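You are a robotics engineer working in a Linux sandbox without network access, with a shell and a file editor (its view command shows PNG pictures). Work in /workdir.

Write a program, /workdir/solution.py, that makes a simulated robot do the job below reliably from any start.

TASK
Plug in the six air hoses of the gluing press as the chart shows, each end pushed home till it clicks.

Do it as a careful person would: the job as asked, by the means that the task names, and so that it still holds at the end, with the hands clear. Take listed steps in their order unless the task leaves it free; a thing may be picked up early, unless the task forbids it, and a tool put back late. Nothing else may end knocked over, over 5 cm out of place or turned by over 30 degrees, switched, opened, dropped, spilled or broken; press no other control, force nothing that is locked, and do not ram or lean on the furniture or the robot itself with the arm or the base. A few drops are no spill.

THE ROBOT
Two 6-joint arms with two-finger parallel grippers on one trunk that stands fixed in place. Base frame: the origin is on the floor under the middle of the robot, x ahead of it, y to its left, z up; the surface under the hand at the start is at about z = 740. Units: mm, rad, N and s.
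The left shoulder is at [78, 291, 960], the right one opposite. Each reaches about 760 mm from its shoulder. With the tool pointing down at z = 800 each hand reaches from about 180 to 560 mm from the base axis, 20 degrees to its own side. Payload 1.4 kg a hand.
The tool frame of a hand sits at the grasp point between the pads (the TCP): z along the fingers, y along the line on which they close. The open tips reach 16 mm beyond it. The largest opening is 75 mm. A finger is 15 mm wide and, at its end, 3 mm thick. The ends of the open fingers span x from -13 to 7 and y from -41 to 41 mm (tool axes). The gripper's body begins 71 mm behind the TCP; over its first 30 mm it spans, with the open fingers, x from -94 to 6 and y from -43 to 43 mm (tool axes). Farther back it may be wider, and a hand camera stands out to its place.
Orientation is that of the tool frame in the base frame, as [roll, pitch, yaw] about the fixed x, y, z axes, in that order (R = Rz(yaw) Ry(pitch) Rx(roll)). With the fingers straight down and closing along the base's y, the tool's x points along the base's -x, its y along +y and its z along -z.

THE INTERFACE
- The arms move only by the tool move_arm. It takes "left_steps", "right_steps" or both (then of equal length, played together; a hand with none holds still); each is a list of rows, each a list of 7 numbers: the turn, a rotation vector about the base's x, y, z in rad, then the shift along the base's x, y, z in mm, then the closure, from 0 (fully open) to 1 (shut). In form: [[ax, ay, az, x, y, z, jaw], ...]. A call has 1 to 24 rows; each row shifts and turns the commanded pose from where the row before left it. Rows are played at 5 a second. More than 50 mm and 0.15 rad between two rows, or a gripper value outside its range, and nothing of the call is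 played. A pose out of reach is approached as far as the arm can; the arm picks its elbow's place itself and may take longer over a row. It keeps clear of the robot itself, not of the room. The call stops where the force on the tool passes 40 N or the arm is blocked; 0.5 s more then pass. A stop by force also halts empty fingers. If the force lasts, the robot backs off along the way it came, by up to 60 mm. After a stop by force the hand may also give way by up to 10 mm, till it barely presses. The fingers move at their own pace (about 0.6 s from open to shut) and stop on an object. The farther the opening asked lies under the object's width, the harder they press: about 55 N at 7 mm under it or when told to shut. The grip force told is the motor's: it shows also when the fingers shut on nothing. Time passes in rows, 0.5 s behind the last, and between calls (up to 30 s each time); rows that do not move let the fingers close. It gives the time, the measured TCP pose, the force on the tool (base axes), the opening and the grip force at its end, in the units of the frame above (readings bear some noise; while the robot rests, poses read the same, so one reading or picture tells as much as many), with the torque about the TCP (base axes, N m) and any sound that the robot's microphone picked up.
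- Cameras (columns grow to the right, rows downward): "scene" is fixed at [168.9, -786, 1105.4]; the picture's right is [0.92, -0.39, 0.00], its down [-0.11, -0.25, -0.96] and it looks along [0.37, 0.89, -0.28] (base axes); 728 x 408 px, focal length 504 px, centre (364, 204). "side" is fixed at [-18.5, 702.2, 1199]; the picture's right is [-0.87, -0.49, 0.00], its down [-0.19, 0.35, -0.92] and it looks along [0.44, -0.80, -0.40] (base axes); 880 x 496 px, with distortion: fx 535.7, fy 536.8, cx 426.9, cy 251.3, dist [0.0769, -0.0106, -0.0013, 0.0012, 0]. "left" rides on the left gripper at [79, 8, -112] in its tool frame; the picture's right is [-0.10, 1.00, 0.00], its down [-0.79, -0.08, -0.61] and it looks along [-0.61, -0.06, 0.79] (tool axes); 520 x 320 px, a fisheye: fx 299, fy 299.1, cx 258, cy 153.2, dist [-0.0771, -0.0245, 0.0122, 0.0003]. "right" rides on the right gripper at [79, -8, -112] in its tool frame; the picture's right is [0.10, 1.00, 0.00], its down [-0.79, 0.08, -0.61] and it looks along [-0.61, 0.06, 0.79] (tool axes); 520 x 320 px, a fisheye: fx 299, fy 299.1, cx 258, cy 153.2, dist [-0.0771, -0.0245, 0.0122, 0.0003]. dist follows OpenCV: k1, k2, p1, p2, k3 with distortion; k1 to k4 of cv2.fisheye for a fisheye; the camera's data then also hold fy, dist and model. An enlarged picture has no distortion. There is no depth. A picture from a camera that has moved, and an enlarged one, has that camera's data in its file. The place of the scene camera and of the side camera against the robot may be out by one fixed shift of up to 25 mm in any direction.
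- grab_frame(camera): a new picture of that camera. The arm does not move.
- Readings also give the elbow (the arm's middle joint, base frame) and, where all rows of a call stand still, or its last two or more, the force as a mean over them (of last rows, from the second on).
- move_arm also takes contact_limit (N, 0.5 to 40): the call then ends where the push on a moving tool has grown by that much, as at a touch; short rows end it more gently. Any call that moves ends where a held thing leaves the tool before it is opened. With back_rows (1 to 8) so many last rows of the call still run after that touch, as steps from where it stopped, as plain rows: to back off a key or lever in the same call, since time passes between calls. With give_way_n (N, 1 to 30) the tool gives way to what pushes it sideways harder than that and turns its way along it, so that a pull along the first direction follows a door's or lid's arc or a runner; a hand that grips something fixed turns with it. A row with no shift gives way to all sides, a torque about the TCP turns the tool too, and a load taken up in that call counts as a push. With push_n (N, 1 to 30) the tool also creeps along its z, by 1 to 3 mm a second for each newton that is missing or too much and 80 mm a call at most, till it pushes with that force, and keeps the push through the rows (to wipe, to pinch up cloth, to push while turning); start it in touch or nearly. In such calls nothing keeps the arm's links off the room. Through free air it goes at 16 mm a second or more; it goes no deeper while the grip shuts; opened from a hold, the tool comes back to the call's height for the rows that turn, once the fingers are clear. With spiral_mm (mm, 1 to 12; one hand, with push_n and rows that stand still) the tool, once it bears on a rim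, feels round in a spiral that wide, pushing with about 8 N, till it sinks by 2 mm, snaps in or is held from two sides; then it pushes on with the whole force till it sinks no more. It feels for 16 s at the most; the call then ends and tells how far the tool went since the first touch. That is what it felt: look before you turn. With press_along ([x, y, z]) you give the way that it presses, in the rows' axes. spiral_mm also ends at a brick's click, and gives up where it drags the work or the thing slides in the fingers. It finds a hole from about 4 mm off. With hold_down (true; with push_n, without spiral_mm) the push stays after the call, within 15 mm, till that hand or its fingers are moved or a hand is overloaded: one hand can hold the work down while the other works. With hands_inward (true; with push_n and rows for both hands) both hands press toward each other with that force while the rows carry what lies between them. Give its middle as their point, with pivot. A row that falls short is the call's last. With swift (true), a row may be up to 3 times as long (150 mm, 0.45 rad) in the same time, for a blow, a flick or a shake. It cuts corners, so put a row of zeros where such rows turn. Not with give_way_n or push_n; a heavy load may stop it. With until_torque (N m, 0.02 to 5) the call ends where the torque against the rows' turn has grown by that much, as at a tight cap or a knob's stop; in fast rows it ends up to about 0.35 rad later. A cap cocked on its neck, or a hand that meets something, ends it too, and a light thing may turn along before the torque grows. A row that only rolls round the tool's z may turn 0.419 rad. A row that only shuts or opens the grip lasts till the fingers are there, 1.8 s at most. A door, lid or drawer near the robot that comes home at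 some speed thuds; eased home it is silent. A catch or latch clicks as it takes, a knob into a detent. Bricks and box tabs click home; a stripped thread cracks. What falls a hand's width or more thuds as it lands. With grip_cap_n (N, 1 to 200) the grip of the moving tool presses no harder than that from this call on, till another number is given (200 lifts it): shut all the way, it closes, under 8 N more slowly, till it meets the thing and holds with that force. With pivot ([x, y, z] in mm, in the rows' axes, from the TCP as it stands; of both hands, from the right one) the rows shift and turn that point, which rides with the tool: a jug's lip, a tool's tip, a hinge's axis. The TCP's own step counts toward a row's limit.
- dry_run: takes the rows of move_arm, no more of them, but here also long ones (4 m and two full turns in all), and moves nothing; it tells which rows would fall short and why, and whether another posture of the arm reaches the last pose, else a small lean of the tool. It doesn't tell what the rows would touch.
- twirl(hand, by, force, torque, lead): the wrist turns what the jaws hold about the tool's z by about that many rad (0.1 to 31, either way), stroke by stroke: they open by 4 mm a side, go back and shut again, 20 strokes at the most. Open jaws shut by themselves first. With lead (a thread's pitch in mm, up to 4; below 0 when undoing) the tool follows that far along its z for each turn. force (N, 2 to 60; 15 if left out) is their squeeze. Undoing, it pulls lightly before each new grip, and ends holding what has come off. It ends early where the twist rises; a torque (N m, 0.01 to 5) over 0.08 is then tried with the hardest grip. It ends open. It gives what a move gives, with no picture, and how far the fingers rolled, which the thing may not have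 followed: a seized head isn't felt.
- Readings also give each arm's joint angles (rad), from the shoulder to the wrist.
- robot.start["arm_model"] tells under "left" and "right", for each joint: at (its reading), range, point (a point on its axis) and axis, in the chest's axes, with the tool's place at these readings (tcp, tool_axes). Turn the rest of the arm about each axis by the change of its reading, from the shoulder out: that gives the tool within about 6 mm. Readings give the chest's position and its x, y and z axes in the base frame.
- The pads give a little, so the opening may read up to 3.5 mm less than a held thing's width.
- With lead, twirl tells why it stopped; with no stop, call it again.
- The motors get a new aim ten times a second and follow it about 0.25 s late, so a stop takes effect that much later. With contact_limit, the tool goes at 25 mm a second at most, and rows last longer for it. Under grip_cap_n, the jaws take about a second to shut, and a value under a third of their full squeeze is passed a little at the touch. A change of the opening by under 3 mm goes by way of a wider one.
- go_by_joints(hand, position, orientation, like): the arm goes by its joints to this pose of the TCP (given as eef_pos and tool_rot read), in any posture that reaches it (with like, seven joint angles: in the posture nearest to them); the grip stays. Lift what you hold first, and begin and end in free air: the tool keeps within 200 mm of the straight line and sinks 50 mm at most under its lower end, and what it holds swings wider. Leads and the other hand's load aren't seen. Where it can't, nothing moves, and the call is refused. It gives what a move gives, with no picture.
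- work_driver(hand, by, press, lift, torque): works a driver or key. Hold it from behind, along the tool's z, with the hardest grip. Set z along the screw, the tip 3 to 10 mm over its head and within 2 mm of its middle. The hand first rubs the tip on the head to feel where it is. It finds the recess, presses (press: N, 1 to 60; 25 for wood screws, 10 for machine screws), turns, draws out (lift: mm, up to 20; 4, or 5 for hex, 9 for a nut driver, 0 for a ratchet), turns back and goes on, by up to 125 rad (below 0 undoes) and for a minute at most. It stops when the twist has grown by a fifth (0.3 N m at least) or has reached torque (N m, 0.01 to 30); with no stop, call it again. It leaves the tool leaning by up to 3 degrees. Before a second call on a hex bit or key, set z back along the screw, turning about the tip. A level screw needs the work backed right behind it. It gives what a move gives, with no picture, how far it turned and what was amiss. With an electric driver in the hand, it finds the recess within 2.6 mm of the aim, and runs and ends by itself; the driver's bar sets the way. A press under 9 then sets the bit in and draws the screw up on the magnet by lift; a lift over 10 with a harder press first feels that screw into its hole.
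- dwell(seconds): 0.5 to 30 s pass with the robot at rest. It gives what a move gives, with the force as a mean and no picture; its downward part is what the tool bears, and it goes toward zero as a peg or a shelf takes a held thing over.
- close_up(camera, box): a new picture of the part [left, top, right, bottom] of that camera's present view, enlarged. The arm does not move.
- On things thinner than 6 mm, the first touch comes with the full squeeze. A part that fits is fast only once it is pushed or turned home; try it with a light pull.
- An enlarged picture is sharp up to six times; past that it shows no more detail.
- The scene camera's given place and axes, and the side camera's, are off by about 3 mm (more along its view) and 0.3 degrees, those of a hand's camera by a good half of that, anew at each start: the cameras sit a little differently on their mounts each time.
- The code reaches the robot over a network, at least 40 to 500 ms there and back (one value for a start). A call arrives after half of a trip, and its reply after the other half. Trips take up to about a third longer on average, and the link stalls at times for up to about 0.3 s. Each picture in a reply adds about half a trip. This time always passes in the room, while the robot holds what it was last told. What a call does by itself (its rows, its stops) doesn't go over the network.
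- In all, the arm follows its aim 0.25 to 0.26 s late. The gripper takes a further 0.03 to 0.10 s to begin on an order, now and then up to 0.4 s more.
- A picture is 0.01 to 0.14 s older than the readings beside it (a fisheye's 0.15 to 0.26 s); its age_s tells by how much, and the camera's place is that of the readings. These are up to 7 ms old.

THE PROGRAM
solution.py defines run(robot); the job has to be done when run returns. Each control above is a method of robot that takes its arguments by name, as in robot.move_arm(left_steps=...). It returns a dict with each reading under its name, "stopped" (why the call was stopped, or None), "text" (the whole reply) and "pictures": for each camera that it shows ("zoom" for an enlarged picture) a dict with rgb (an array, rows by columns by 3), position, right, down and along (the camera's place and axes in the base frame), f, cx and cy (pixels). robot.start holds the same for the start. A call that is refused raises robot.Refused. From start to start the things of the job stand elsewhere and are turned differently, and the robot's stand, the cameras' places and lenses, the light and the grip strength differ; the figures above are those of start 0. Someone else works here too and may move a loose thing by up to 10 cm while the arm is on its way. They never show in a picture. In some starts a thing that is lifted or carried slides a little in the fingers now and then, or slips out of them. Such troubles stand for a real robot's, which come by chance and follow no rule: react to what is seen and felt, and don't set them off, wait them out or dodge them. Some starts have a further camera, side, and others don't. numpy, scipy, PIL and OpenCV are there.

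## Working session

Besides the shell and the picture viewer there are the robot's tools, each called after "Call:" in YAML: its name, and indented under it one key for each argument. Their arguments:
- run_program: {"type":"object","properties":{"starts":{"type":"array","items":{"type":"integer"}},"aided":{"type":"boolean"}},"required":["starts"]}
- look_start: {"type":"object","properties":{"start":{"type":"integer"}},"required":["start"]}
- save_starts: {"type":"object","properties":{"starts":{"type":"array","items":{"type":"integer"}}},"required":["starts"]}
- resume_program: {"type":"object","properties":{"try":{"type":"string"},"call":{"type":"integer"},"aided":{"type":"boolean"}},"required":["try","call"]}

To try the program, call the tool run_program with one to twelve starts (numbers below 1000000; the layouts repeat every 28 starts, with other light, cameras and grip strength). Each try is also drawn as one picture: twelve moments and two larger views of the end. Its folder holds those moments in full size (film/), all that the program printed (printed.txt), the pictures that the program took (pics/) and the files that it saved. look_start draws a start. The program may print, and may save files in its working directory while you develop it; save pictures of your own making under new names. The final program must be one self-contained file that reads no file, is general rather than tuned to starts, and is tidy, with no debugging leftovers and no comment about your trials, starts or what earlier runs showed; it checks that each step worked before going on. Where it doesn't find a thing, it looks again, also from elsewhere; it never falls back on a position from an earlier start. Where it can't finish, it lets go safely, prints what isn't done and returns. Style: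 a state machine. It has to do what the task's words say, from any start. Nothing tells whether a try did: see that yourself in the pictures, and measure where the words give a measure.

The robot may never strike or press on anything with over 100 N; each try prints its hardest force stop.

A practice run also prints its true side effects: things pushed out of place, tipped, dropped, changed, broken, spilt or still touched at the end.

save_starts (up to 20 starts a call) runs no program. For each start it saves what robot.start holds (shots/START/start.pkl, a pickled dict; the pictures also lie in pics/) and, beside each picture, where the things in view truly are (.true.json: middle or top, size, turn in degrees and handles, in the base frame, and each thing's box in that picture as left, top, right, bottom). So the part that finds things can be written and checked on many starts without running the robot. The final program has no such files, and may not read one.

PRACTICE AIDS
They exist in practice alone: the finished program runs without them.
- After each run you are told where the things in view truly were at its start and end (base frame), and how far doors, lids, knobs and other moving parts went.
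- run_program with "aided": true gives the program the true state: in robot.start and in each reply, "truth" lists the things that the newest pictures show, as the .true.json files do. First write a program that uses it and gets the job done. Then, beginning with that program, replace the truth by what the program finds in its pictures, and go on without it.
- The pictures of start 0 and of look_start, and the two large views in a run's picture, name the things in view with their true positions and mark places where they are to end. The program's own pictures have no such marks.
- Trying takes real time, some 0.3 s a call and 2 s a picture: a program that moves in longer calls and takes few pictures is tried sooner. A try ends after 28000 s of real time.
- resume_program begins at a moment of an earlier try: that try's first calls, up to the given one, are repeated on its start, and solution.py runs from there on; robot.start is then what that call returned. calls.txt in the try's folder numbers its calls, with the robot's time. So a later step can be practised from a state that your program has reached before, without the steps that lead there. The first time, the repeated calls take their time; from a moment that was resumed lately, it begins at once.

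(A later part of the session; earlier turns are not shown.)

```bash
cd /workdir && cat src/d_job.py
```

```text
# ---------------------------------------------------------------- the job

# The chart, in the order of work. The hoses that change sides come last, when the others can't be dragged along.
CHART = {"black": ("valve 6", "vacuum in"), "blue": ("valve 1", "regulator out"),
         "green": ("valve 3", "left clamp open"), "white": ("valve 4", "right clamp open"),
         "red": ("valve 2", "left clamp shut"), "yellow": ("valve 5", "right clamp shut")}
COLOUR_AT = {port: colour for colour, ports in CHART.items() for port in ports}
LEANS = LEAN, _, BACK_LEAN = np.radians([40, 20, -10])
TRAVEL_Z, HANGING_Z = 100.0, 490.0
# A lifted hose is laid down along this line: plugs between the two middle valves, its bight curving to one side.
LAYING_LINE = np.array([(-110.0, -10), (-170, -5), (-232, 10), (-278, 60), (-285, 130)])
LAYING_TURN = np.radians([0, 0, 10, 40, 55])
ATTEMPTS, LIFTS = 36, 4
Grasp = namedtuple("Grasp", "hold lean flip")
PUSHING = Grasp(SLEEVE_HOLD, LEAN, 0.0)
Loose = namedtuple("Loose", "frame score clutter view")


def ahead(frame, by):
    return frame @ pose(position=by * X)


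def raised(frame, by):
    return pose(position=by * Z) @ frame


def grip_on(plug, grasp=PUSHING):
    """The tool's pose with its fingertips round a plug or its hose, as deep as the plug's underside."""
    axes = tool_axes(grasp.flip, grasp.lean)
    depth = 16 + 6 * np.tan(grasp.lean) - RADIUS / np.cos(grasp.lean)
    return plug @ pose(axes, grasp.hold.along * X - depth * axes[:, 2])


def by_hose(place, length):
    """The plug's frame and the hold, for a grip on a hose some way behind its plug."""
    return ahead(place, length), HOSE_HOLD._replace(along=-length)


def in_port(plug):
    return plug[2, 3] > PORT_Z - 5


def facing(x, y, z, lean):
    return pose(tool_axes(0, lean), [x, y, z])


def above(grip):
    """The tool's pose for a close look before a grip."""
    return raised(grip @ pose(position=-15 * Z), 40)


def can_take(hand, plug, grasp=PUSHING):
    return hand.can_reach(grip_on(plug, grasp)) and hand.can_reach(above(grip_on(plug, grasp)), leeway=12)


def vantage(x, y):
    """The tool's pose that shows a place on the bench between the open fingers."""
    return facing(np.clip(x - 90, -275, -150), y, 185, 0.1)


def dangling(hand, x, y, z, turned=0.0):
    """The tool's pose with a hose hanging down on both sides of its fingers; the higher, the more it must lean."""
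    return pose(turn(-0.0037 * max(z - 100, 0) * Y) @ tool_axes(hand.side * (turned - np.pi / 2), 0), [x, y, z])


def way_up(hand, place):
    x, y = place[:2, 3]
    return [dangling(hand, x + forward, y, z) for forward, z in ((0, 190), (20, 340), (45, HANGING_Z))]


def way_down(hand, length):
    """The tool's poses that lay a hanging hose down like a rope."""
    run = np.r_[0, np.cumsum(np.linalg.norm(np.diff(LAYING_LINE, axis=0), axis=1))]
    heights = np.interp(run, [0, run[-1]], [length, 28])
    return [dangling(hand, x, -hand.side * y, z, turned)
            for (x, y), z, turned in zip(LAYING_LINE, heights, LAYING_TURN)]


class Job:
    """The state machine: each state is a method that returns the next one."""

    def __init__(self, robot):
        survey = Survey()
        self.robot = robot
        self.hands = [Hand(robot, name, survey) for name in ("left", "right")]
        self.hand = self.hands[0]
        # What is known of the work: the ports that are done, the hoses laid on top, where loose plugs were seen.
        self.plugged, self.freed = set(), set()
        self.hints = {colour: [] for colour in CHART}
        # What has been tried, for each hose and for each port, so that a failed way isn't just repeated.
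        self.lifted_at = {colour: [] for colour in CHART}
        self.attempts, self.snags, self.searches, self.doubts = Counter(), Counter(), Counter(), Counter()
        self.relays, self.holds_tried, self.misses = Counter(), Counter(), 0
        # The end in hand: its hose and port, the hose's loose plugs, and the one chosen.
        self.colour = self.port = self.found = self.loose = None
        # The grip: on what, how, the state that follows it, and where the plug is laid or how far the hose hangs.
        self.plug = self.grasp = self.errand = self.spot = self.hanging = None
        # The plug's pose in the tool frame, as expected and as measured.
        self.held = self.aimed = None

    def run(self):
        """Runs the states. After a refused call or an unusable picture it sets down what it holds and goes on."""
        state, faults = self.get_bearings, 0
        while state and faults < 15:
            try:
                state = state()
            except (self.robot.Refused, ValueError, cv2.error) as fault:
                print(f"The step {state.__name__} failed: {fault}")
                faults += 1
                state = state if state == self.get_bearings else self.let_go if faults < 10 else self.finish
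        for port in PORTS:
            if port not in self.plugged:
                print(f"Not done: the {COLOUR_AT[port]} hose is not plugged into {port}.")

    # ---- helpers

    def open_ports(self, colour):
        return sorted(set(CHART[colour]) - self.plugged, key=PORTS.get)

    def unfinished(self):
        return [colour for colour in CHART if self.open_ports(colour) and self.attempts[colour] < ATTEMPTS]

    @property
    def side(self):
        """The side of the press that the hose belongs on."""
        return np.sign(PORTS[CHART[self.colour][0]])

    @property
    def gently(self):
        """Options for a move with a hose in tow; the pull allowed grows when it keeps catching."""
        return {"contact_limit": min(12 + 3 * self.snags[self.colour], 27)}

    def snag(self):
        """Notes that the hose has caught on something, and gives the state that follows."""
        self.snags[self.colour] += 1
        return self.let_go

    def holding(self):
        return self.grasp.hold.thinnest < self.hand.gap < self.grasp.hold.thickest

    def park(self, hand):
        if hand.tool[1, 3] * hand.side < 370 or hand.tool[2, 3] < 200:
            hand.get_to(facing(-250, 400 * hand.side, 220, 0.2), 150)

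    def use(self, hand):
        """Makes a hand the one at work, with the other out of its way."""
        self.park(self.hands[hand.side > 0])
        self.hand = hand
        return hand

    def look_at(self, x, y):
        """A picture of the bench round a place, by the hand in use if that is near enough."""
        near_enough = y * self.hand.side > -70 and self.hand.can_reach(vantage(x, y), leeway=10)
        hand = self.use(self.hand if near_enough else self.hands[int(y < 0)])
        hand.set_gap(WIDE)
        hand.get_to(vantage(x, y), TRAVEL_Z)
        return hand.look()

    def note_plugs(self, picture):
        """Remembers where the plugs of each colour seem to be, as a hint for later searches."""
        for colour, hints in self.hints.items():
            hints += [plug for plug in find_plugs(picture, colour) if all(apart(plug, hint) > 20 for hint in hints)]

    def examine(self, plug):
        """A plug of the last view, checked in an enlarged picture; None if it isn't one."""
        picture = self.hand.zoom(apply(plug, MIDDLE), 48)
        fit = fit_either_way(picture, self.colour, plug, [0, 0, .1, 2.5, 2, 0])
        least = 1.05 if self.searches[self.colour] % 2 else 1.25
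        if convincing(fit, least) and not discoloured(picture, self.colour, fit.frame):
            areas = {hold: area + 100 * self.shielded(ahead(fit.frame, hold.along))
                     for hold, area in clutter(picture, self.colour, fit.frame).items()}
            return Loose(fit.frame, fit.score, areas, self.hand.view)

    def shielded(self, place):
        """Whether a place on the bench lies under the end of a hose that is plugged in."""
        return place[0, 3] > -70 and any(abs(place[1, 3] - PORTS[port]) < 22 for port in self.plugged)

    def tethered(self, place):
        """Whether the hose runs straight from a place on it to an end that is plugged in."""
        ways = [(at_port(port, CONE) - place)[:3, 3] * [1, 1, 0] for port in CHART[self.colour] if port in self.plugged]
        return any(abs(place[:3, 0] @ unit(way)) > 0.95 for way in ways)

    def trapped(self):
        """Whether the hose lies on the wrong side, within the bow of a plugged one, or partly out of sight."""
        spans = [sorted(map(PORTS.get, ports)) for colour, ports in CHART.items() if not self.open_ports(colour)]
        ys = [loose.frame[1, 3] for loose in self.found]
        return (len(ys) < 2 or any(self.side * y < -110 for y in ys)
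                or any(low + 15 < y < high - 15 for low, high in spans for y in ys))

    def pusher(self, port, loose):
        """The hand that can take a plug straight to a port; None if it is hemmed in, hard to grip or out of reach."""
        relays = self.relays[port]
        if loose.clutter[SLEEVE_HOLD] > 30 + 25 * relays or self.holds_tried[port, "sleeve"] > relays + 1:
            return None
        hands = [hand for hand in self.hands if PORTS[port] * hand.side > -60 and can_take(hand, loose.frame)]
        return max(hands, key=lambda hand: hand.side * (PORTS[port] + 2 * loose.frame[1, 3]), default=None)

    def check(self, port):
        """The fit of the plug that belongs in a port, in an enlarged picture of the last view."""
        return fit_plugged(self.hand.zoom(apply(at_port(port, HOME_X - 1), MIDDLE), 32), COLOUR_AT[port], port)

    def withdraw(self):
        """Opens the fingers a little and draws them back and up."""
        hand = self.hand
        hand.grip(max(hand.gap + 9, 15))
        back = raised(hand.tool @ pose(position=-20 * Z), 10)
        hand.go(back, raised(back, 40))

    # ---- states

    def get_bearings(self):
        """Each hand looks over its half of the bench, which places the press and the plugs. Where the press
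        doesn't show, it looks from other places."""
        for hand in self.hands:
            sightings = 0
            for x, y in product((-130, -60, -190), (230, 90)[::hand.side]):
                picture = self.look_at(x, y * hand.side)
                if picture.sighted:
                    sightings += 1
                    self.note_plugs(picture)
                if sightings == 2:
                    break
            if not sightings:
                print(f"The {hand.name} hand's camera doesn't find the press.")
                return self.finish
        return self.choose_hose

    def choose_hose(self):
        """Takes the next hose with a loose end; one that gives trouble is put off."""
        if not self.unfinished():
            return self.inspect
        self.colour = min(self.unfinished(), key=lambda colour: 3 * self.attempts[colour] // ATTEMPTS)
        self.attempts[self.colour] += 1
        return self.find_ends

    def find_ends(self):
        """Looks for the hose's loose plugs: first where they were seen last, then elsewhere."""
        ports = self.open_ports(self.colour)
        centre = np.median([plug[:2, 3] for plug in self.hints[self.colour]] or [(-110, PORTS[ports[0]])], axis=0)
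        elsewhere = sorted(product((-80, -210), (340, 200, 60, -60, -200, -340)),
                           key=lambda place: np.linalg.norm(place - centre))
        found = []
        for count, place in enumerate([centre] + elsewhere):
            for plug in find_plugs(self.look_at(*place), self.colour):
                if all(apart(plug, other.frame) > 12 for other in found):
                    found += filter(None, [self.examine(plug)])
            if len(found) >= len(ports) or (found and count >= 3):
                break
        found.sort(key=lambda loose: -loose.score)
        self.found = sorted(found[:len(ports)], key=lambda loose: loose.frame[1, 3])
        if found:
            self.hints[self.colour] = [loose.frame for loose in self.found]
        return self.choose_end

    def choose_end(self):
        """A plug that can go straight to a port goes first. Of two, it is the one with the longer way, so that the
        hose doesn't come to lie on its own other plug."""
        ports = self.open_ports(self.colour)
        middle = np.mean([loose.frame[1, 3] for loose in self.found] or [0])
        self.port = max(ports, key=lambda port: abs(PORTS[port] - middle))
        may_lift = len(ports) == 2 and len(self.lifted_at[self.colour]) < LIFTS
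        if may_lift and (not self.found or (self.colour not in self.freed and self.trapped())):
            return self.plan_lift
        if not self.found:
            self.searches[self.colour] += 1
            self.attempts[self.colour] += 2
            return self.inspect if self.searches[self.colour] % 2 else self.plan_fishing
        order = -1 if self.port == ports[-1] else 1
        ports, plugs = ports[::order], self.found[::order]
        for pair in product(ports, plugs):
            if self.pusher(*pair):
                self.port, self.loose = pair
                return self.plan
        self.loose = plugs[0]
        return self.plan_lift if may_lift and self.relays[self.port] >= 3 else self.plan_relay

    def plan(self):
        """Sends a clear plug straight to its port, if a hand reaches both."""
        hand = self.pusher(self.port, self.loose)
        if not hand:
            return self.plan_relay
        self.use(hand)
        self.plug, self.grasp, self.errand = self.loose.frame, PUSHING, self.carry
        return self.hover

    def plan_relay(self):
        """A plug that is hemmed in or out of reach is first moved to a free spot, by itself or by its hose."""
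        plug = self.loose.frame
        options = [(area + 12 * (hold is NUT_HOLD), plug, hold) for hold, area in self.loose.clutter.items()]
        for place, _ in find_hoses(self.loose.view, self.colour):
            way = apply(plug, CONE * X) - place[:3, 3]
            place, length = pointing(place, way), np.linalg.norm(way) - CONE
            bend = max(0.85 - min(place[:3, 0] @ unit(way), plug[:3, 0] @ unit(way)), 0)
            if 42 < length < 200:
                cost = 15 + 0.25 * length + 200 * bend + 60 * self.tethered(place) + 100 * self.shielded(place)
                options.append((cost, *by_hose(place, min(length, 120))))
        options.sort(key=lambda option: option[0] + 60 * self.holds_tried[self.port, option[2].part])
        return self.choose_way([option[1:] for option in options], plug[:2, 3])

    def plan_fishing(self):
        """A plug that doesn't show is drawn into view by its hose, which is taken by turns where it runs up to the
        press and where it is farthest from its other end."""
        other = at_port(next(port for port in CHART[self.colour] if port != self.port), CONE)[:3, 3]
        places = [place for aside in (-130, 0, 130) for place, _ in
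                  find_hoses(self.look_at(-160, np.clip(other[1] + aside, -380, 380)), self.colour)]
        if self.searches[self.colour] % 4:
            places.sort(key=lambda place: 200 * self.tethered(place) + 100 * self.shielded(place) - place[0, 3])
        else:
            places = [pointing(place, place[:3, 3] - other) for place in places]
            places.sort(key=lambda place: -np.linalg.norm(place[:3, 3] - other))
        options = [by_hose(place, 100) for place in places[:40]]
        return self.choose_way(options, (-100, (other[1] + PORTS[self.port]) / 2))

    def choose_way(self, options, place):
        """Chooses a hand, a grasp and a free spot near a place, from where the plug can go to its port."""
        near = np.array([np.clip(place[0], -140, -110), self.side * np.clip(self.side * place[1], 10, 350)])
        spots = free_spots(self.look_at(*near), near, self.side)
        movers = sorted(self.hands, key=lambda hand: -hand.side * place[1])
        ways = [(plug, Grasp(hold, lean, flip), hand) for plug, hold in options
                for lean, flip, hand in product(LEANS[::-1] if hold.part == "hose" else LEANS, (0.0, np.pi), movers)]
        ways = list(islice((way for way in ways if can_take(way[2], *way[:2])), 16))
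        for heading, (plug, grasp, hand), spot in product((0, 0.5, -0.5, 1.0, -1.0, 1.6, -1.6), ways, spots):
            if can_take(hand, lying(*spot, heading), grasp):
                self.use(hand)
                self.plug, self.grasp, self.spot, self.errand = plug, grasp, lying(*spot, heading), self.relay
                return self.hover
        return self.choose_hose

    def plan_lift(self):
        """Chooses a clear place to lift the hose by: far from its plugs, and behind the hoses that are plugged in."""
        plugs = self.hints[self.colour] or [lying(-100, 0, 0)]
        tried, places = self.lifted_at[self.colour], []
        middle = np.mean([apply(plug, -140 * X)[1] for plug in plugs])

        def length_to(place):
            return min(min(np.linalg.norm(apply(plug, STEM * X) - place[:3, 3]) for plug in plugs), TIP_TO_TIP / 2)

        def merit(place, shown):
            return (length_to(place) - 1.5 * max(place[0, 3] + 260, 0) + 40 * shown
                    - 100 * sum(apart(place, other) < 35 for other in tried))

        for aside in (0, -110, 110):
            places += find_hoses(self.look_at(-190, np.clip(middle + aside, -380, 380)), self.colour)
            if any(merit(*place) > 130 for place in places):
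                break
        places.sort(key=lambda place: -merit(*place))
        lifters = sorted(self.hands, key=lambda hand: hand.side * self.side)
        for (place, _), hand, flip in product(places[:20], lifters, (0.0, np.pi)):
            grasp = Grasp(HOSE_HOLD, BACK_LEAN, flip)
            handy = -2.0 < hand.side * heading_of(grip_on(place, grasp)) < 1.2 and can_take(hand, place, grasp)
            if (handy and length_to(place) > 50
                    and all(hand.can_reach(goal, leeway=40) for goal in way_up(hand, place))):
                self.use(hand)
                self.plug, self.grasp, self.errand = place, grasp, self.lift
                self.hanging = TIP_TO_TIP - max(length_to(place), 120)
                return self.hover
        tried.append(plugs[0])
        return self.choose_end

    def hover(self):
        """Looks again from close by at what is to be gripped, in case it has been moved."""
        hand, hold = self.hand, self.grasp.hold
        hand.set_gap(NARROW + 10)
        if not hand.get_to(above(grip_on(self.plug, self.grasp)), TRAVEL_Z):
            return self.choose_hose
        picture = hand.look()
        if hold.part == "hose":
            seen = hose_near(picture, self.colour, ahead(self.plug, hold.along))
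            seen = None if seen is None else ahead(seen, -hold.along)
        elif in_port(self.plug):
            seen = self.plug
        else:
            fit = fit_lying(hand.zoom(apply(self.plug, MIDDLE), 40), self.colour, self.plug)
            seen = fit.frame if convincing(fit) else None
        if seen is None:
            self.doubts[self.colour] += 1
            return self.choose_hose if self.doubts[self.colour] % 3 else self.pick_up
        if hand.can_reach(grip_on(seen, self.grasp), leeway=8):
            self.plug = seen
        return self.pick_up

    def pick_up(self):
        """Grips, and draws the plug back so that a hose that lies on its front slides off."""
        hand, hold = self.hand, self.grasp.hold
        goal = grip_on(self.plug, self.grasp)
        self.holds_tried[self.port, hold.part] += 1
        hand.set_gap(hold.opening)
        if not hand.go(raised(goal, 30), raised(goal, 16), pace=15):
            return self.choose_hose
        hand.settle(raised(goal, 16))
        hand.touch_down(goal[2, 3] - (7 if apply(self.plug, hold.along * X)[2] < RADIUS + 2 else 1))
        hand.grip(SHUT)
        if not self.holding():
            self.withdraw()
            return self.choose_hose
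        short = apply(inv(self.plug), goal[:3, 3]) - apply(inv(self.plug), hand.tool[:3, 3])
        self.held = inv(goal) @ self.plug @ pose(position=short * [1, 0, 1])
        self.hints[self.colour] = [plug for plug in self.hints[self.colour] if apart(plug, self.plug) > 20]
        self.misses, self.aimed = 0, inv(hand.tool) @ self.plug
        if in_port(self.plug):
            return self.errand
        drawn = pose(position=max(hold.along - STEM, -54) * unit(self.plug[:3, 0] * [1, 1, 0])) @ hand.tool
        hand.go(raised(drawn, 5), raised(drawn, 35), pace=15, **self.gently)
        return self.snag() if hand.stopped else self.errand

    def relay(self):
        """Lays the plug down on the chosen spot so that the hose trails straight behind it."""
        self.relays[self.port] += 1
        hanging = max(CONE - self.grasp.hold.along, 0)
        over = raised(ahead(self.spot, min(hanging - 50, 20)) @ inv(self.held), 25 + hanging)
        arrived = (self.hand.travel(over, 70 + hanging, **self.gently)
                   and self.hand.go(raised(self.spot @ inv(self.held), 10), **self.gently))
        return self.let_go if arrived else self.snag()

    def let_go(self):
        """Sets down what the fingers hold."""
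        hand = self.hand
        if self.held is not None:
            plug = hand.tool @ self.held
            if self.holding():
                plug = lying(min(plug[0, 3], -60), plug[1, 3], heading_of(plug))
                goal = plug @ inv(self.held)
                if hand.tool[2, 3] > goal[2, 3] + 25 or hand.tool[0, 3] > goal[0, 3] + 10:
                    hand.go(raised(goal, min(hand.tool[2, 3] - goal[2, 3], 100)), raised(goal, 20), pace=20)
                hand.touch_down(goal[2, 3] - 3)
            else:
                print(f"The {self.colour} hose has slipped out of the fingers.")
            self.hints[self.colour].append(plug)
            self.held = None
            self.withdraw()
        return self.choose_hose

    def lift(self):
        """Draws the hose up from under the others till it hangs free; where it catches, it gives slack and tries
        again from the side."""
        hand, catches = self.hand, 0
        self.lifted_at[self.colour].append(self.plug)
        self.relays.clear()
        self.holds_tried.clear()
        path = way_up(hand, self.plug) + [dangling(hand, *LAYING_LINE[0], HANGING_Z)]
        while path and self.holding():
            if hand.go(path[0], **self.gently) and between(hand.kept_clear(path[0]), hand.tool) < 14:
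                path.pop(0)
                continue
            catches += 1
            if catches > 3:
                hand.go(dangling(hand, *self.plug[:2, 3], 150), pace=20)
                return self.snag()
            x, y, z = hand.tool[:3, 3]
            hand.go(dangling(hand, x, y, max(z - 70, 50)), dangling(hand, x, y + 40 * (-1) ** catches, max(z - 50, 60)))
        return self.let_go if path else self.lay_down

    def lay_down(self):
        """Lays the hanging hose on top of the others."""
        hand = self.hand
        hand.rest(2)
        self.hints[self.colour] = [lying(-140, 0, 0)]
        self.freed.add(self.colour)
        if not hand.go(*way_down(hand, self.hanging), pace=14):
            return self.let_go
        self.held = None
        self.withdraw()
        hand.go(dangling(hand, -235, -60 * hand.side, 130, 0.8))
        return self.choose_hose

    def carry(self):
        """Brings the plug before its port; a long way is taken high, so that the hose sweeps nothing along."""
        hand, goal = self.hand, at_port(self.port, -45, rise=8) @ inv(self.held)
        height = np.clip(0.6 * abs(goal[1, 3] - hand.tool[1, 3]), 70, 150)
        arrived = hand.travel(goal, height, **self.gently)
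        if not self.holding():
            return self.let_go
        return self.line_up if arrived else self.snag()

    def line_up(self):
        """Measures how the plug sits in the fingers; one that sits badly is laid down and taken anew."""
        hand = self.hand
        if not (hand.go(at_port(self.port, -29, rise=1) @ inv(self.held)) and self.holding()):
            return self.let_go
        hand.look()
        if np.linalg.norm(hand.force) > 7 + 3 * self.snags[self.colour]:
            return self.snag()
        expected = hand.tool @ self.held
        fit = best_fit(hand.zoom(apply(expected, MIDDLE), 22), self.colour,
                       [expected @ pose(position=y * Y) for y in (-2.5, 0, 2.5)], [.25, .04, .02, 1.5, 1.2, 2.5])
        tilt = (inv(expected) @ fit.frame)[2, 0]
        sits_badly = abs(tilt) > 0.13 or fit.brass < 0.08 or (self.misses and hand.gap < 13.4)
        if self.misses >= 3 or (sits_badly and self.relays[self.port] < 3):
            return self.take_anew
        plain_tilt = tilt - np.clip(tilt, -0.05, 0.05)
        tip = apply(fit.frame, MIDDLE) + (STEM - MIDDLE[0]) * (expected[:3, 0] + plain_tilt * Z)
        self.aimed = ahead(inv(hand.tool) @ pose(expected[:3, :3], tip), -STEM)
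        return self.push

    def take_anew(self):
        """Backs away from the port with the plug and looks for a spot to lay it down."""
        near = np.array([-110, PORTS[self.port]])
        self.hand.go(at_port(self.port, -50, rise=20) @ inv(self.held))
        self.hand.travel(vantage(*near) @ pose(turn(0.3 * Y)), TRAVEL_Z, **self.gently)
        self.spot = lying(*free_spots(self.hand.look(), near, self.side)[0], 0)
        return self.relay

    def push(self):
        """Steers the plug along the port's axis in short steps, making up for the arm's give, till it clicks."""
        hand = self.hand
        start, forward = hand.told, hand.survey.press()[:3, 0]
        commanded, depth = np.zeros(6), (hand.tool @ self.aimed)[0, 3]
        aside, rise = (0.0, 0.8, -0.8)[self.misses], 1.0 * (depth < -14)
        for count in range(18):
            step = step_to(hand.told, hand.reading_for(at_port(self.port, depth, aside, rise) @ inv(self.aimed)))
            step *= 0.55 if count and depth < -14 else 0.9
            step[3:] += 4.5 * forward
            commanded += step
            went_on = hand.play([step / 2] * 2)
            lag = commanded - step_to(start, hand.told)
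            depth, _, height = (hand.tool @ self.aimed)[:3, 3]
            missed = depth < -10 and (lag[3:] @ forward > 17 or (depth > -16 and height < PORT_Z - 3.5))
            if hand.clicked or missed or not went_on or np.linalg.norm(lag[3:]) > 48:
                break
        clicked = hand.clicked
        if went_on:
            hand.play([-lag / 4] * 4)
        if clicked or hand.clicked:
            self.plugged.add(self.port)
            self.held = None
            self.withdraw()
            return self.choose_hose
        self.misses += 1
        hand.go(pose(position=-22 * X) @ hand.tool, pace=10)
        return self.line_up

    def inspect(self):
        """Checks every port, from other sides too where a plug that has clicked doesn't show. A plug that stands
        out is pushed in anew, one that is missing is fetched again."""
        ports, fits = list(PORTS)[::self.hand.side], {}
        for group in (ports[first:first + 3] for first in range(0, len(ports), 3)):
            self.look_at(-60, np.mean([PORTS[port] for port in group]))
            fits.update({port: self.check(port) for port in group})
        for port, aside in product(ports, (-55, 55)):
            if port in self.plugged and not convincing(fits[port]):
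                self.look_at(-60, PORTS[port] + aside)
                fits[port] = self.check(port)
        depths = {port: fit.frame[0, 3] for port, fit in fits.items() if convincing(fit)}
        home = {port for port, depth in depths.items() if depth > HOME_X - 2.7}
        for port in self.plugged - home:
            self.hints[COLOUR_AT[port]] = []
        self.plugged = home
        for port, depth in depths.items():
            if port not in home and COLOUR_AT[port] in self.unfinished():
                self.port, self.colour = port, COLOUR_AT[port]
                self.plug, self.grasp, self.errand = at_port(port, depth), PUSHING, self.push
                self.attempts[self.colour] += 3
                self.use(self.hands[PORTS[port] < 0])
                return self.hover
        return self.choose_hose if self.unfinished() else self.finish

    def finish(self):
        """Leaves the hands empty and clear of the work."""
        self.let_go()
        self.park(self.hand)


def run(robot):
    Job(robot).run()
```

```bash
cd /workdir && cat src/a_core.py
```

```text
"""Plugs the six air hoses into the gluing press.

The hand cameras find their own pose from the labels on the press, and the plugs by fitting a model to enlarged
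pictures. A state machine (`Job`) takes one hose end after the other: it frees the hose or the plug if need be, grips
the sleeve, measures how the plug sits in the fingers, and steers it into its port till the click is heard. At the end
every port is inspected, and what is amiss is done again. Lengths are in mm, angles in rad, forces in N.
"""
from collections import Counter, namedtuple
from itertools import islice, product

import cv2
import numpy as np
from scipy.optimize import least_squares
from scipy.spatial.transform import Rotation

# The press in its own frame: x = 0 on the port face, y to the left, z = 0 on the bench.
BENCH_Z = 740.0
PORT_Z, HOME_X = 32.0, -1.5
PORTS = {"left clamp open": 295.0, "left clamp shut": 255.0, "regulator out": 172.0,
         "valve 1": 95.0, "valve 2": 57.0, "valve 3": 19.0,
         "valve 4": -19.0, "valve 5": -57.0, "valve 6": -95.0,
         "vacuum in": -172.0, "right clamp open": -255.0, "right clamp shut": -295.0}
PORT_Y = np.array(list(PORTS.values()))
# The labels above the ports: y, z, half width, half height.
LABELS = ([(y, 50.0, 15.1, 5.6) for y in PORT_Y]
          + [(y, 67.0, half, 6.1) for y, half in ((275, 42.1), (172, 28.1), (0, 114.1), (-172, 28.1), (-275, 42.1))])
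# How far a hand camera's turn and place stray from one pose to the next, as a covariance.
WOBBLE = np.diag([.005, .007, .005, 1.2, 1.2, 1.2]) ** 2


# ---------------------------------------------------------------- geometry, cameras and joints

X, Y, Z = np.eye(3)
inv = np.linalg.inv


def turn(vector):
    return Rotation.from_rotvec(vector).as_matrix()


def turn_of(matrix):
    return Rotation.from_matrix(matrix).as_rotvec()


def pose(rotation=np.eye(3), position=np.zeros(3)):
    out = np.eye(4)
    out[:3, :3], out[:3, 3] = rotation, position
    return out


def apply(frame, points):
    return np.asarray(points, float) @ frame[:3, :3].T + frame[:3, 3]


def nudge(frame, step):
    """Turns a frame about its own origin and shifts it, both in the outer axes."""
    return pose(turn(step[:3]) @ frame[:3, :3], frame[:3, 3] + step[3:])


def step_to(frame, goal):
    return np.r_[turn_of(goal[:3, :3] @ frame[:3, :3].T), goal[:3, 3] - frame[:3, 3]]


def between(frame, other):
    return np.linalg.norm(frame[:3, 3] - other[:3, 3])


def unit(vector):
    return vector / np.maximum(np.linalg.norm(vector, axis=-1, keepdims=True), 1e-9)


def tool_axes(heading, lean):
    """The tool facing `heading`, its fingers leaning forward from straight down by `lean`."""
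    return turn(heading * Z) @ turn(-lean * Y) @ np.diag([-1.0, 1.0, -1.0])


def mean_over(layer, mask):
    return cv2.filter2D(layer, -1, (mask / mask.sum()).astype(np.float32))


class Picture:
    """A camera picture with its lens; `frame` is the camera's pose in the press frame."""

    def __init__(self, data):
        self.rgb = np.asarray(data["rgb"]).astype(np.float32)
        self.focal = np.array([data["f"], data.get("fy", data["f"])], float)
        self.centre = np.array([data["cx"], data["cy"]], float) - 0.5
        self.fisheye = np.array(data["dist"], float) if data.get("model") == "fisheye" else None
        u, _, vt = np.linalg.svd(np.array([data["right"], data["down"], data["along"]], float).T)
        self.told = pose(u @ vt, data["position"])
        self.frame = self.told

    def pixels(self, points, frame=None):
        frame = self.frame if frame is None else frame
        v = (np.asarray(points, float) - frame[:3, 3]) @ frame[:3, :3]
        if self.fisheye is None:
            return v[..., :2] / np.maximum(v[..., 2:], 1e-3) * self.focal + self.centre
        r = np.maximum(np.hypot(v[..., 0], v[..., 1]), 1e-9)
        angle = np.arctan2(r, v[..., 2])
        bent = angle * np.polyval(np.r_[self.fisheye[::-1], 1.0], np.minimum(angle, 1.2) ** 2)
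        return v[..., :2] * (bent / r)[..., None] * self.focal + self.centre

    def scale_at(self, point):
        """Pixels per millimetre."""
        return self.focal[0] / np.linalg.norm(point - self.frame[:3, 3])

    def inside(self, uv, margin=2):
        height, width = self.rgb.shape[:2]
        return ((uv >= margin) & (uv <= [width - 1 - margin, height - 1 - margin])).all(-1)

    def sample(self, layer, points, frame=None):
        """Values of an image layer at a 2-D array of 3-D points."""
        return cv2.remap(layer, self.pixels(points, frame).astype(np.float32), None, cv2.INTER_LINEAR)


class Chain:
    """The joints of one arm."""
    USED = [0, 1, 3, 4, 5, 6]
    READY = np.array([0.3, 0.6, 1.5, 0.3, 1.57, 0.0])

    def __init__(self, model, chest):
        self.rest = np.array(model["at"], float)[self.USED]
        self.limits = np.array(model["range"], float)[self.USED]
        self.points = np.array(model["point"], float)[self.USED] + chest
        self.axes = unit(np.array(model["axis"], float)[self.USED])
        u, _, vt = np.linalg.svd(np.array(model["tool_axes"], float).T)
        self.tool = pose(u @ vt, np.array(model["tcp"], float) + chest)

    def forward(self, angles):
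        """The tool's pose, and how it turns and shifts with each joint."""
        frame, axes, points = np.eye(4), [], []
        for rotation, axis, point in zip(turn(self.axes * (angles - self.rest)[:, None]), self.axes, self.points):
            axes.append(frame[:3, :3] @ axis)
            points.append(apply(frame, point))
            frame = frame @ pose(rotation, point - rotation @ point)
        frame = frame @ self.tool
        return frame, np.c_[axes, np.cross(axes, frame[:3, 3] - points)].T

    def solve(self, goal, angles):
        """Joint angles for a pose, and whether they reach it with room to spare."""
        weight = np.array([1, 1, 1, 1 / 300, 1 / 300, 1 / 300])
        low, high = self.limits[:, 0] + [.05, .05, .3, .05, .05, .05], self.limits[:, 1] - .05
        for _ in range(40):
            frame, jacobian = self.forward(angles)
            miss, jacobian = step_to(frame, goal) * weight, jacobian * weight[:, None]
            if np.linalg.norm(miss) < 1e-3:
                return angles, True
            step = jacobian.T @ np.linalg.solve(jacobian @ jacobian.T + 1e-3 * np.eye(6), miss)
            angles = np.clip(angles + step * min(1, 0.4 / np.abs(step).max()), low, high)
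        return angles, False


# ---------------------------------------------------------------- finding the press

def label_edges():
    """Points along the labels' borders, with outward normals."""
    points, normals = [], []
    for y, z, half_width, half_height in LABELS:
        for side in (1, -1):
            for t in np.arange(3 - half_width, half_width - 2.5, 3.0):
                points.append((0, y + t, z + side * half_height))
                normals.append(side * Z)
            for t in (-3, 0, 3):
                points.append((0, y + side * half_width, z + t))
                normals.append(side * Y)
    return np.array(points), np.array(normals)


EDGE_POINTS, EDGE_NORMALS = label_edges()


def port_marks(picture):
    """Places on the port face that look like a port with its label, and how strongly."""
    ys, zs = np.arange(-380.0, 381), np.arange(-30.0, 111)
    face = picture.sample(picture.rgb, np.stack(np.broadcast_arrays(0.0, ys, zs[:, None]), -1))
    blue = np.clip((face[..., 2] - face[..., :2].max(2)) / (face.mean(2) + 10), -0.1, 0.5)
    pale = np.log(cv2.morphologyEx(face.min(2), cv2.MORPH_CLOSE, np.ones((4, 4))) + 25)
    dz, dy = np.mgrid[-28:29, -20:21]

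    def contrast(layer, inner, *outer):
        return mean_over(layer, inner) - np.max([mean_over(layer, mask) for mask in outer], axis=0)

    radius = np.hypot(dy, dz)
    ring = contrast(blue, np.abs(radius - 8.7) < 1.3, radius < 5.5, np.abs(radius - 13) < 1.3)
    across, up = np.abs(dy), np.abs(dz - 18)
    label = contrast(pale, (across <= 14) & (up <= 4), (across <= 13) & (dz >= 25) & (dz <= 27),
                     (across <= 13) & (dz >= 9) & (dz <= 11), (np.abs(dy - 18) <= 1) & (up <= 4),
                     (np.abs(dy + 18) <= 1) & (up <= 4))
    score = np.clip(ring / 0.15, 0, 1.5) + np.clip(label / 0.2, 0, 1.5)
    score = cv2.GaussianBlur(score + 0.2 * (ring + label), None, 1.0)
    rows, columns = np.nonzero((score == cv2.dilate(score, np.ones((15, 15)))) & (score > 0.45))
    order = np.argsort(-score[rows, columns])[:20]
    rows, columns = rows[order], columns[order]
    return np.c_[np.zeros(len(rows)), ys[columns], zs[rows]], score[rows, columns]


def match_ports(picture, spread):
    """The camera pose that puts the most marks on ports, near the expected pose."""
    marks, strength = port_marks(picture)
    ports = np.c_[np.zeros(12), PORT_Y, np.full(12, PORT_Z)]
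    seen, expected = picture.pixels(marks), picture.pixels(ports)
    slope = np.stack([(picture.pixels(ports, nudge(picture.frame, step)) - expected) / step.sum()
                      for step in np.diag([1e-3] * 3 + [0.1] * 3)], -1)
    noise = 1.2 * np.linalg.norm(picture.pixels(ports + Z) - expected, axis=1) + 0.7
    best = (0.0, [])
    for first in np.ndindex(min(len(marks), 8), 12):
        step, cover, pairs, total = np.zeros(6), spread, [], 0.0
        free = np.ones((len(marks), 12), bool) & picture.inside(expected, -40)
        while True:
            miss = seen[:, None] - expected - slope @ step
            width = slope @ cover @ slope.transpose(0, 2, 1) + noise[:, None, None] ** 2 * np.eye(2)
            distance = np.where(free, np.einsum("mpi,pij,mpj->mp", miss, inv(width), miss), np.inf)
            mark, port = np.unravel_index((distance - 4 * strength[:, None]).argmin(), free.shape) if pairs else first
            if distance[mark, port] > 12:
                break
            gain = cover @ slope[port].T @ inv(width[port])
            step, cover = step + gain @ miss[mark, port], cover - gain @ slope[port] @ cover
            total += 1 + strength[mark] - distance[mark, port] / 10
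            pairs.append((mark, port))
            free[mark], free[:, port] = False, False
        if total > best[0]:
            best = (total, pairs)
    if not best[1]:
        return picture.frame, 0
    mark, port = np.array(best[1]).T
    prior = np.linalg.cholesky(inv(spread)).T
    fit = least_squares(lambda s: np.r_[((picture.pixels(ports[port], nudge(picture.frame, s)) - seen[mark])
                                         / noise[port, None]).ravel(), prior @ s],
                        np.zeros(6), x_scale=[.01] * 3 + [1] * 3, loss="soft_l1")
    return nudge(picture.frame, fit.x), len(mark)


def find_label_edges(picture, frame, reach):
    """For the label border points that show: the point, its pixel, and the border's normal there."""
    along = np.cross(X, EDGE_NORMALS)
    offsets = np.arange(-reach - 1, reach + 1.01, 0.25)
    line = EDGE_POINTS[:, None] + offsets[:, None] * EDGE_NORMALS[:, None]
    pale = picture.rgb.min(2)
    profile = np.mean([picture.sample(pale, line + t * along[:, None], frame) for t in (-1, 0, 1)], axis=0)
    drop = profile[:, :-4] - profile[:, 4:]
    k, i = np.clip(drop.argmax(1), 1, drop.shape[1] - 2), np.arange(len(drop))
    before, peak, after = drop[i, k - 1], drop[i, k], drop[i, k + 1]
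    shift = offsets[k + 2] + 0.125 * (before - after) / np.minimum(before - 2 * peak + after, -1e-3)
    found = EDGE_POINTS + shift[:, None] * EDGE_NORMALS
    pixel = picture.pixels(found, frame)
    tangent = unit(picture.pixels(found + along, frame) - pixel)
    normal = np.c_[tangent[:, 1], -tangent[:, 0]]
    scale = np.abs(((picture.pixels(found + EDGE_NORMALS, frame) - pixel) * normal).sum(1))
    good = ((peak >= np.maximum(before, after)) & (peak > 0.07 * profile[i, k]) & (profile[i, k] > 55)
            & (profile.min(1) > 10) & (scale > 0.6) & picture.inside(pixel, 4))
    return EDGE_POINTS[good], pixel[good], normal[good], 0.3 + 0.1 * scale[good]


def sight_press(picture, spread):
    """The camera's pose from the press's labels: (step from the expected pose, its covariance), or None."""
    prior = np.linalg.cholesky(inv(spread)).T
    frame, matched = match_ports(picture, spread)
    if not matched:
        return None
    step = step_to(picture.frame, frame)
    for reach in (2.5, 1.5, 1.0):
        points, pixel, normal, noise = find_label_edges(picture, nudge(picture.frame, step), reach)
        if len(points) < 25:
            return None

        def misses(s):
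            return ((picture.pixels(points, nudge(picture.frame, s)) - pixel) * normal).sum(1) / noise

        fit = least_squares(lambda s: np.r_[misses(s), 3 * prior @ s], step, x_scale=[.01] * 3 + [1] * 3, loss="cauchy")
        step = fit.x
    close = np.abs(misses(step)) < 1.2
    if close.sum() < 25 or close.mean() < 0.55:
        return None
    slope = np.stack([(misses(step + d) - misses(step)) / d.sum() for d in np.diag([1e-4] * 3 + [0.01] * 3)], -1)[close]
    return step, inv(slope.T @ slope / 9 + 1e-3 * inv(spread))
```

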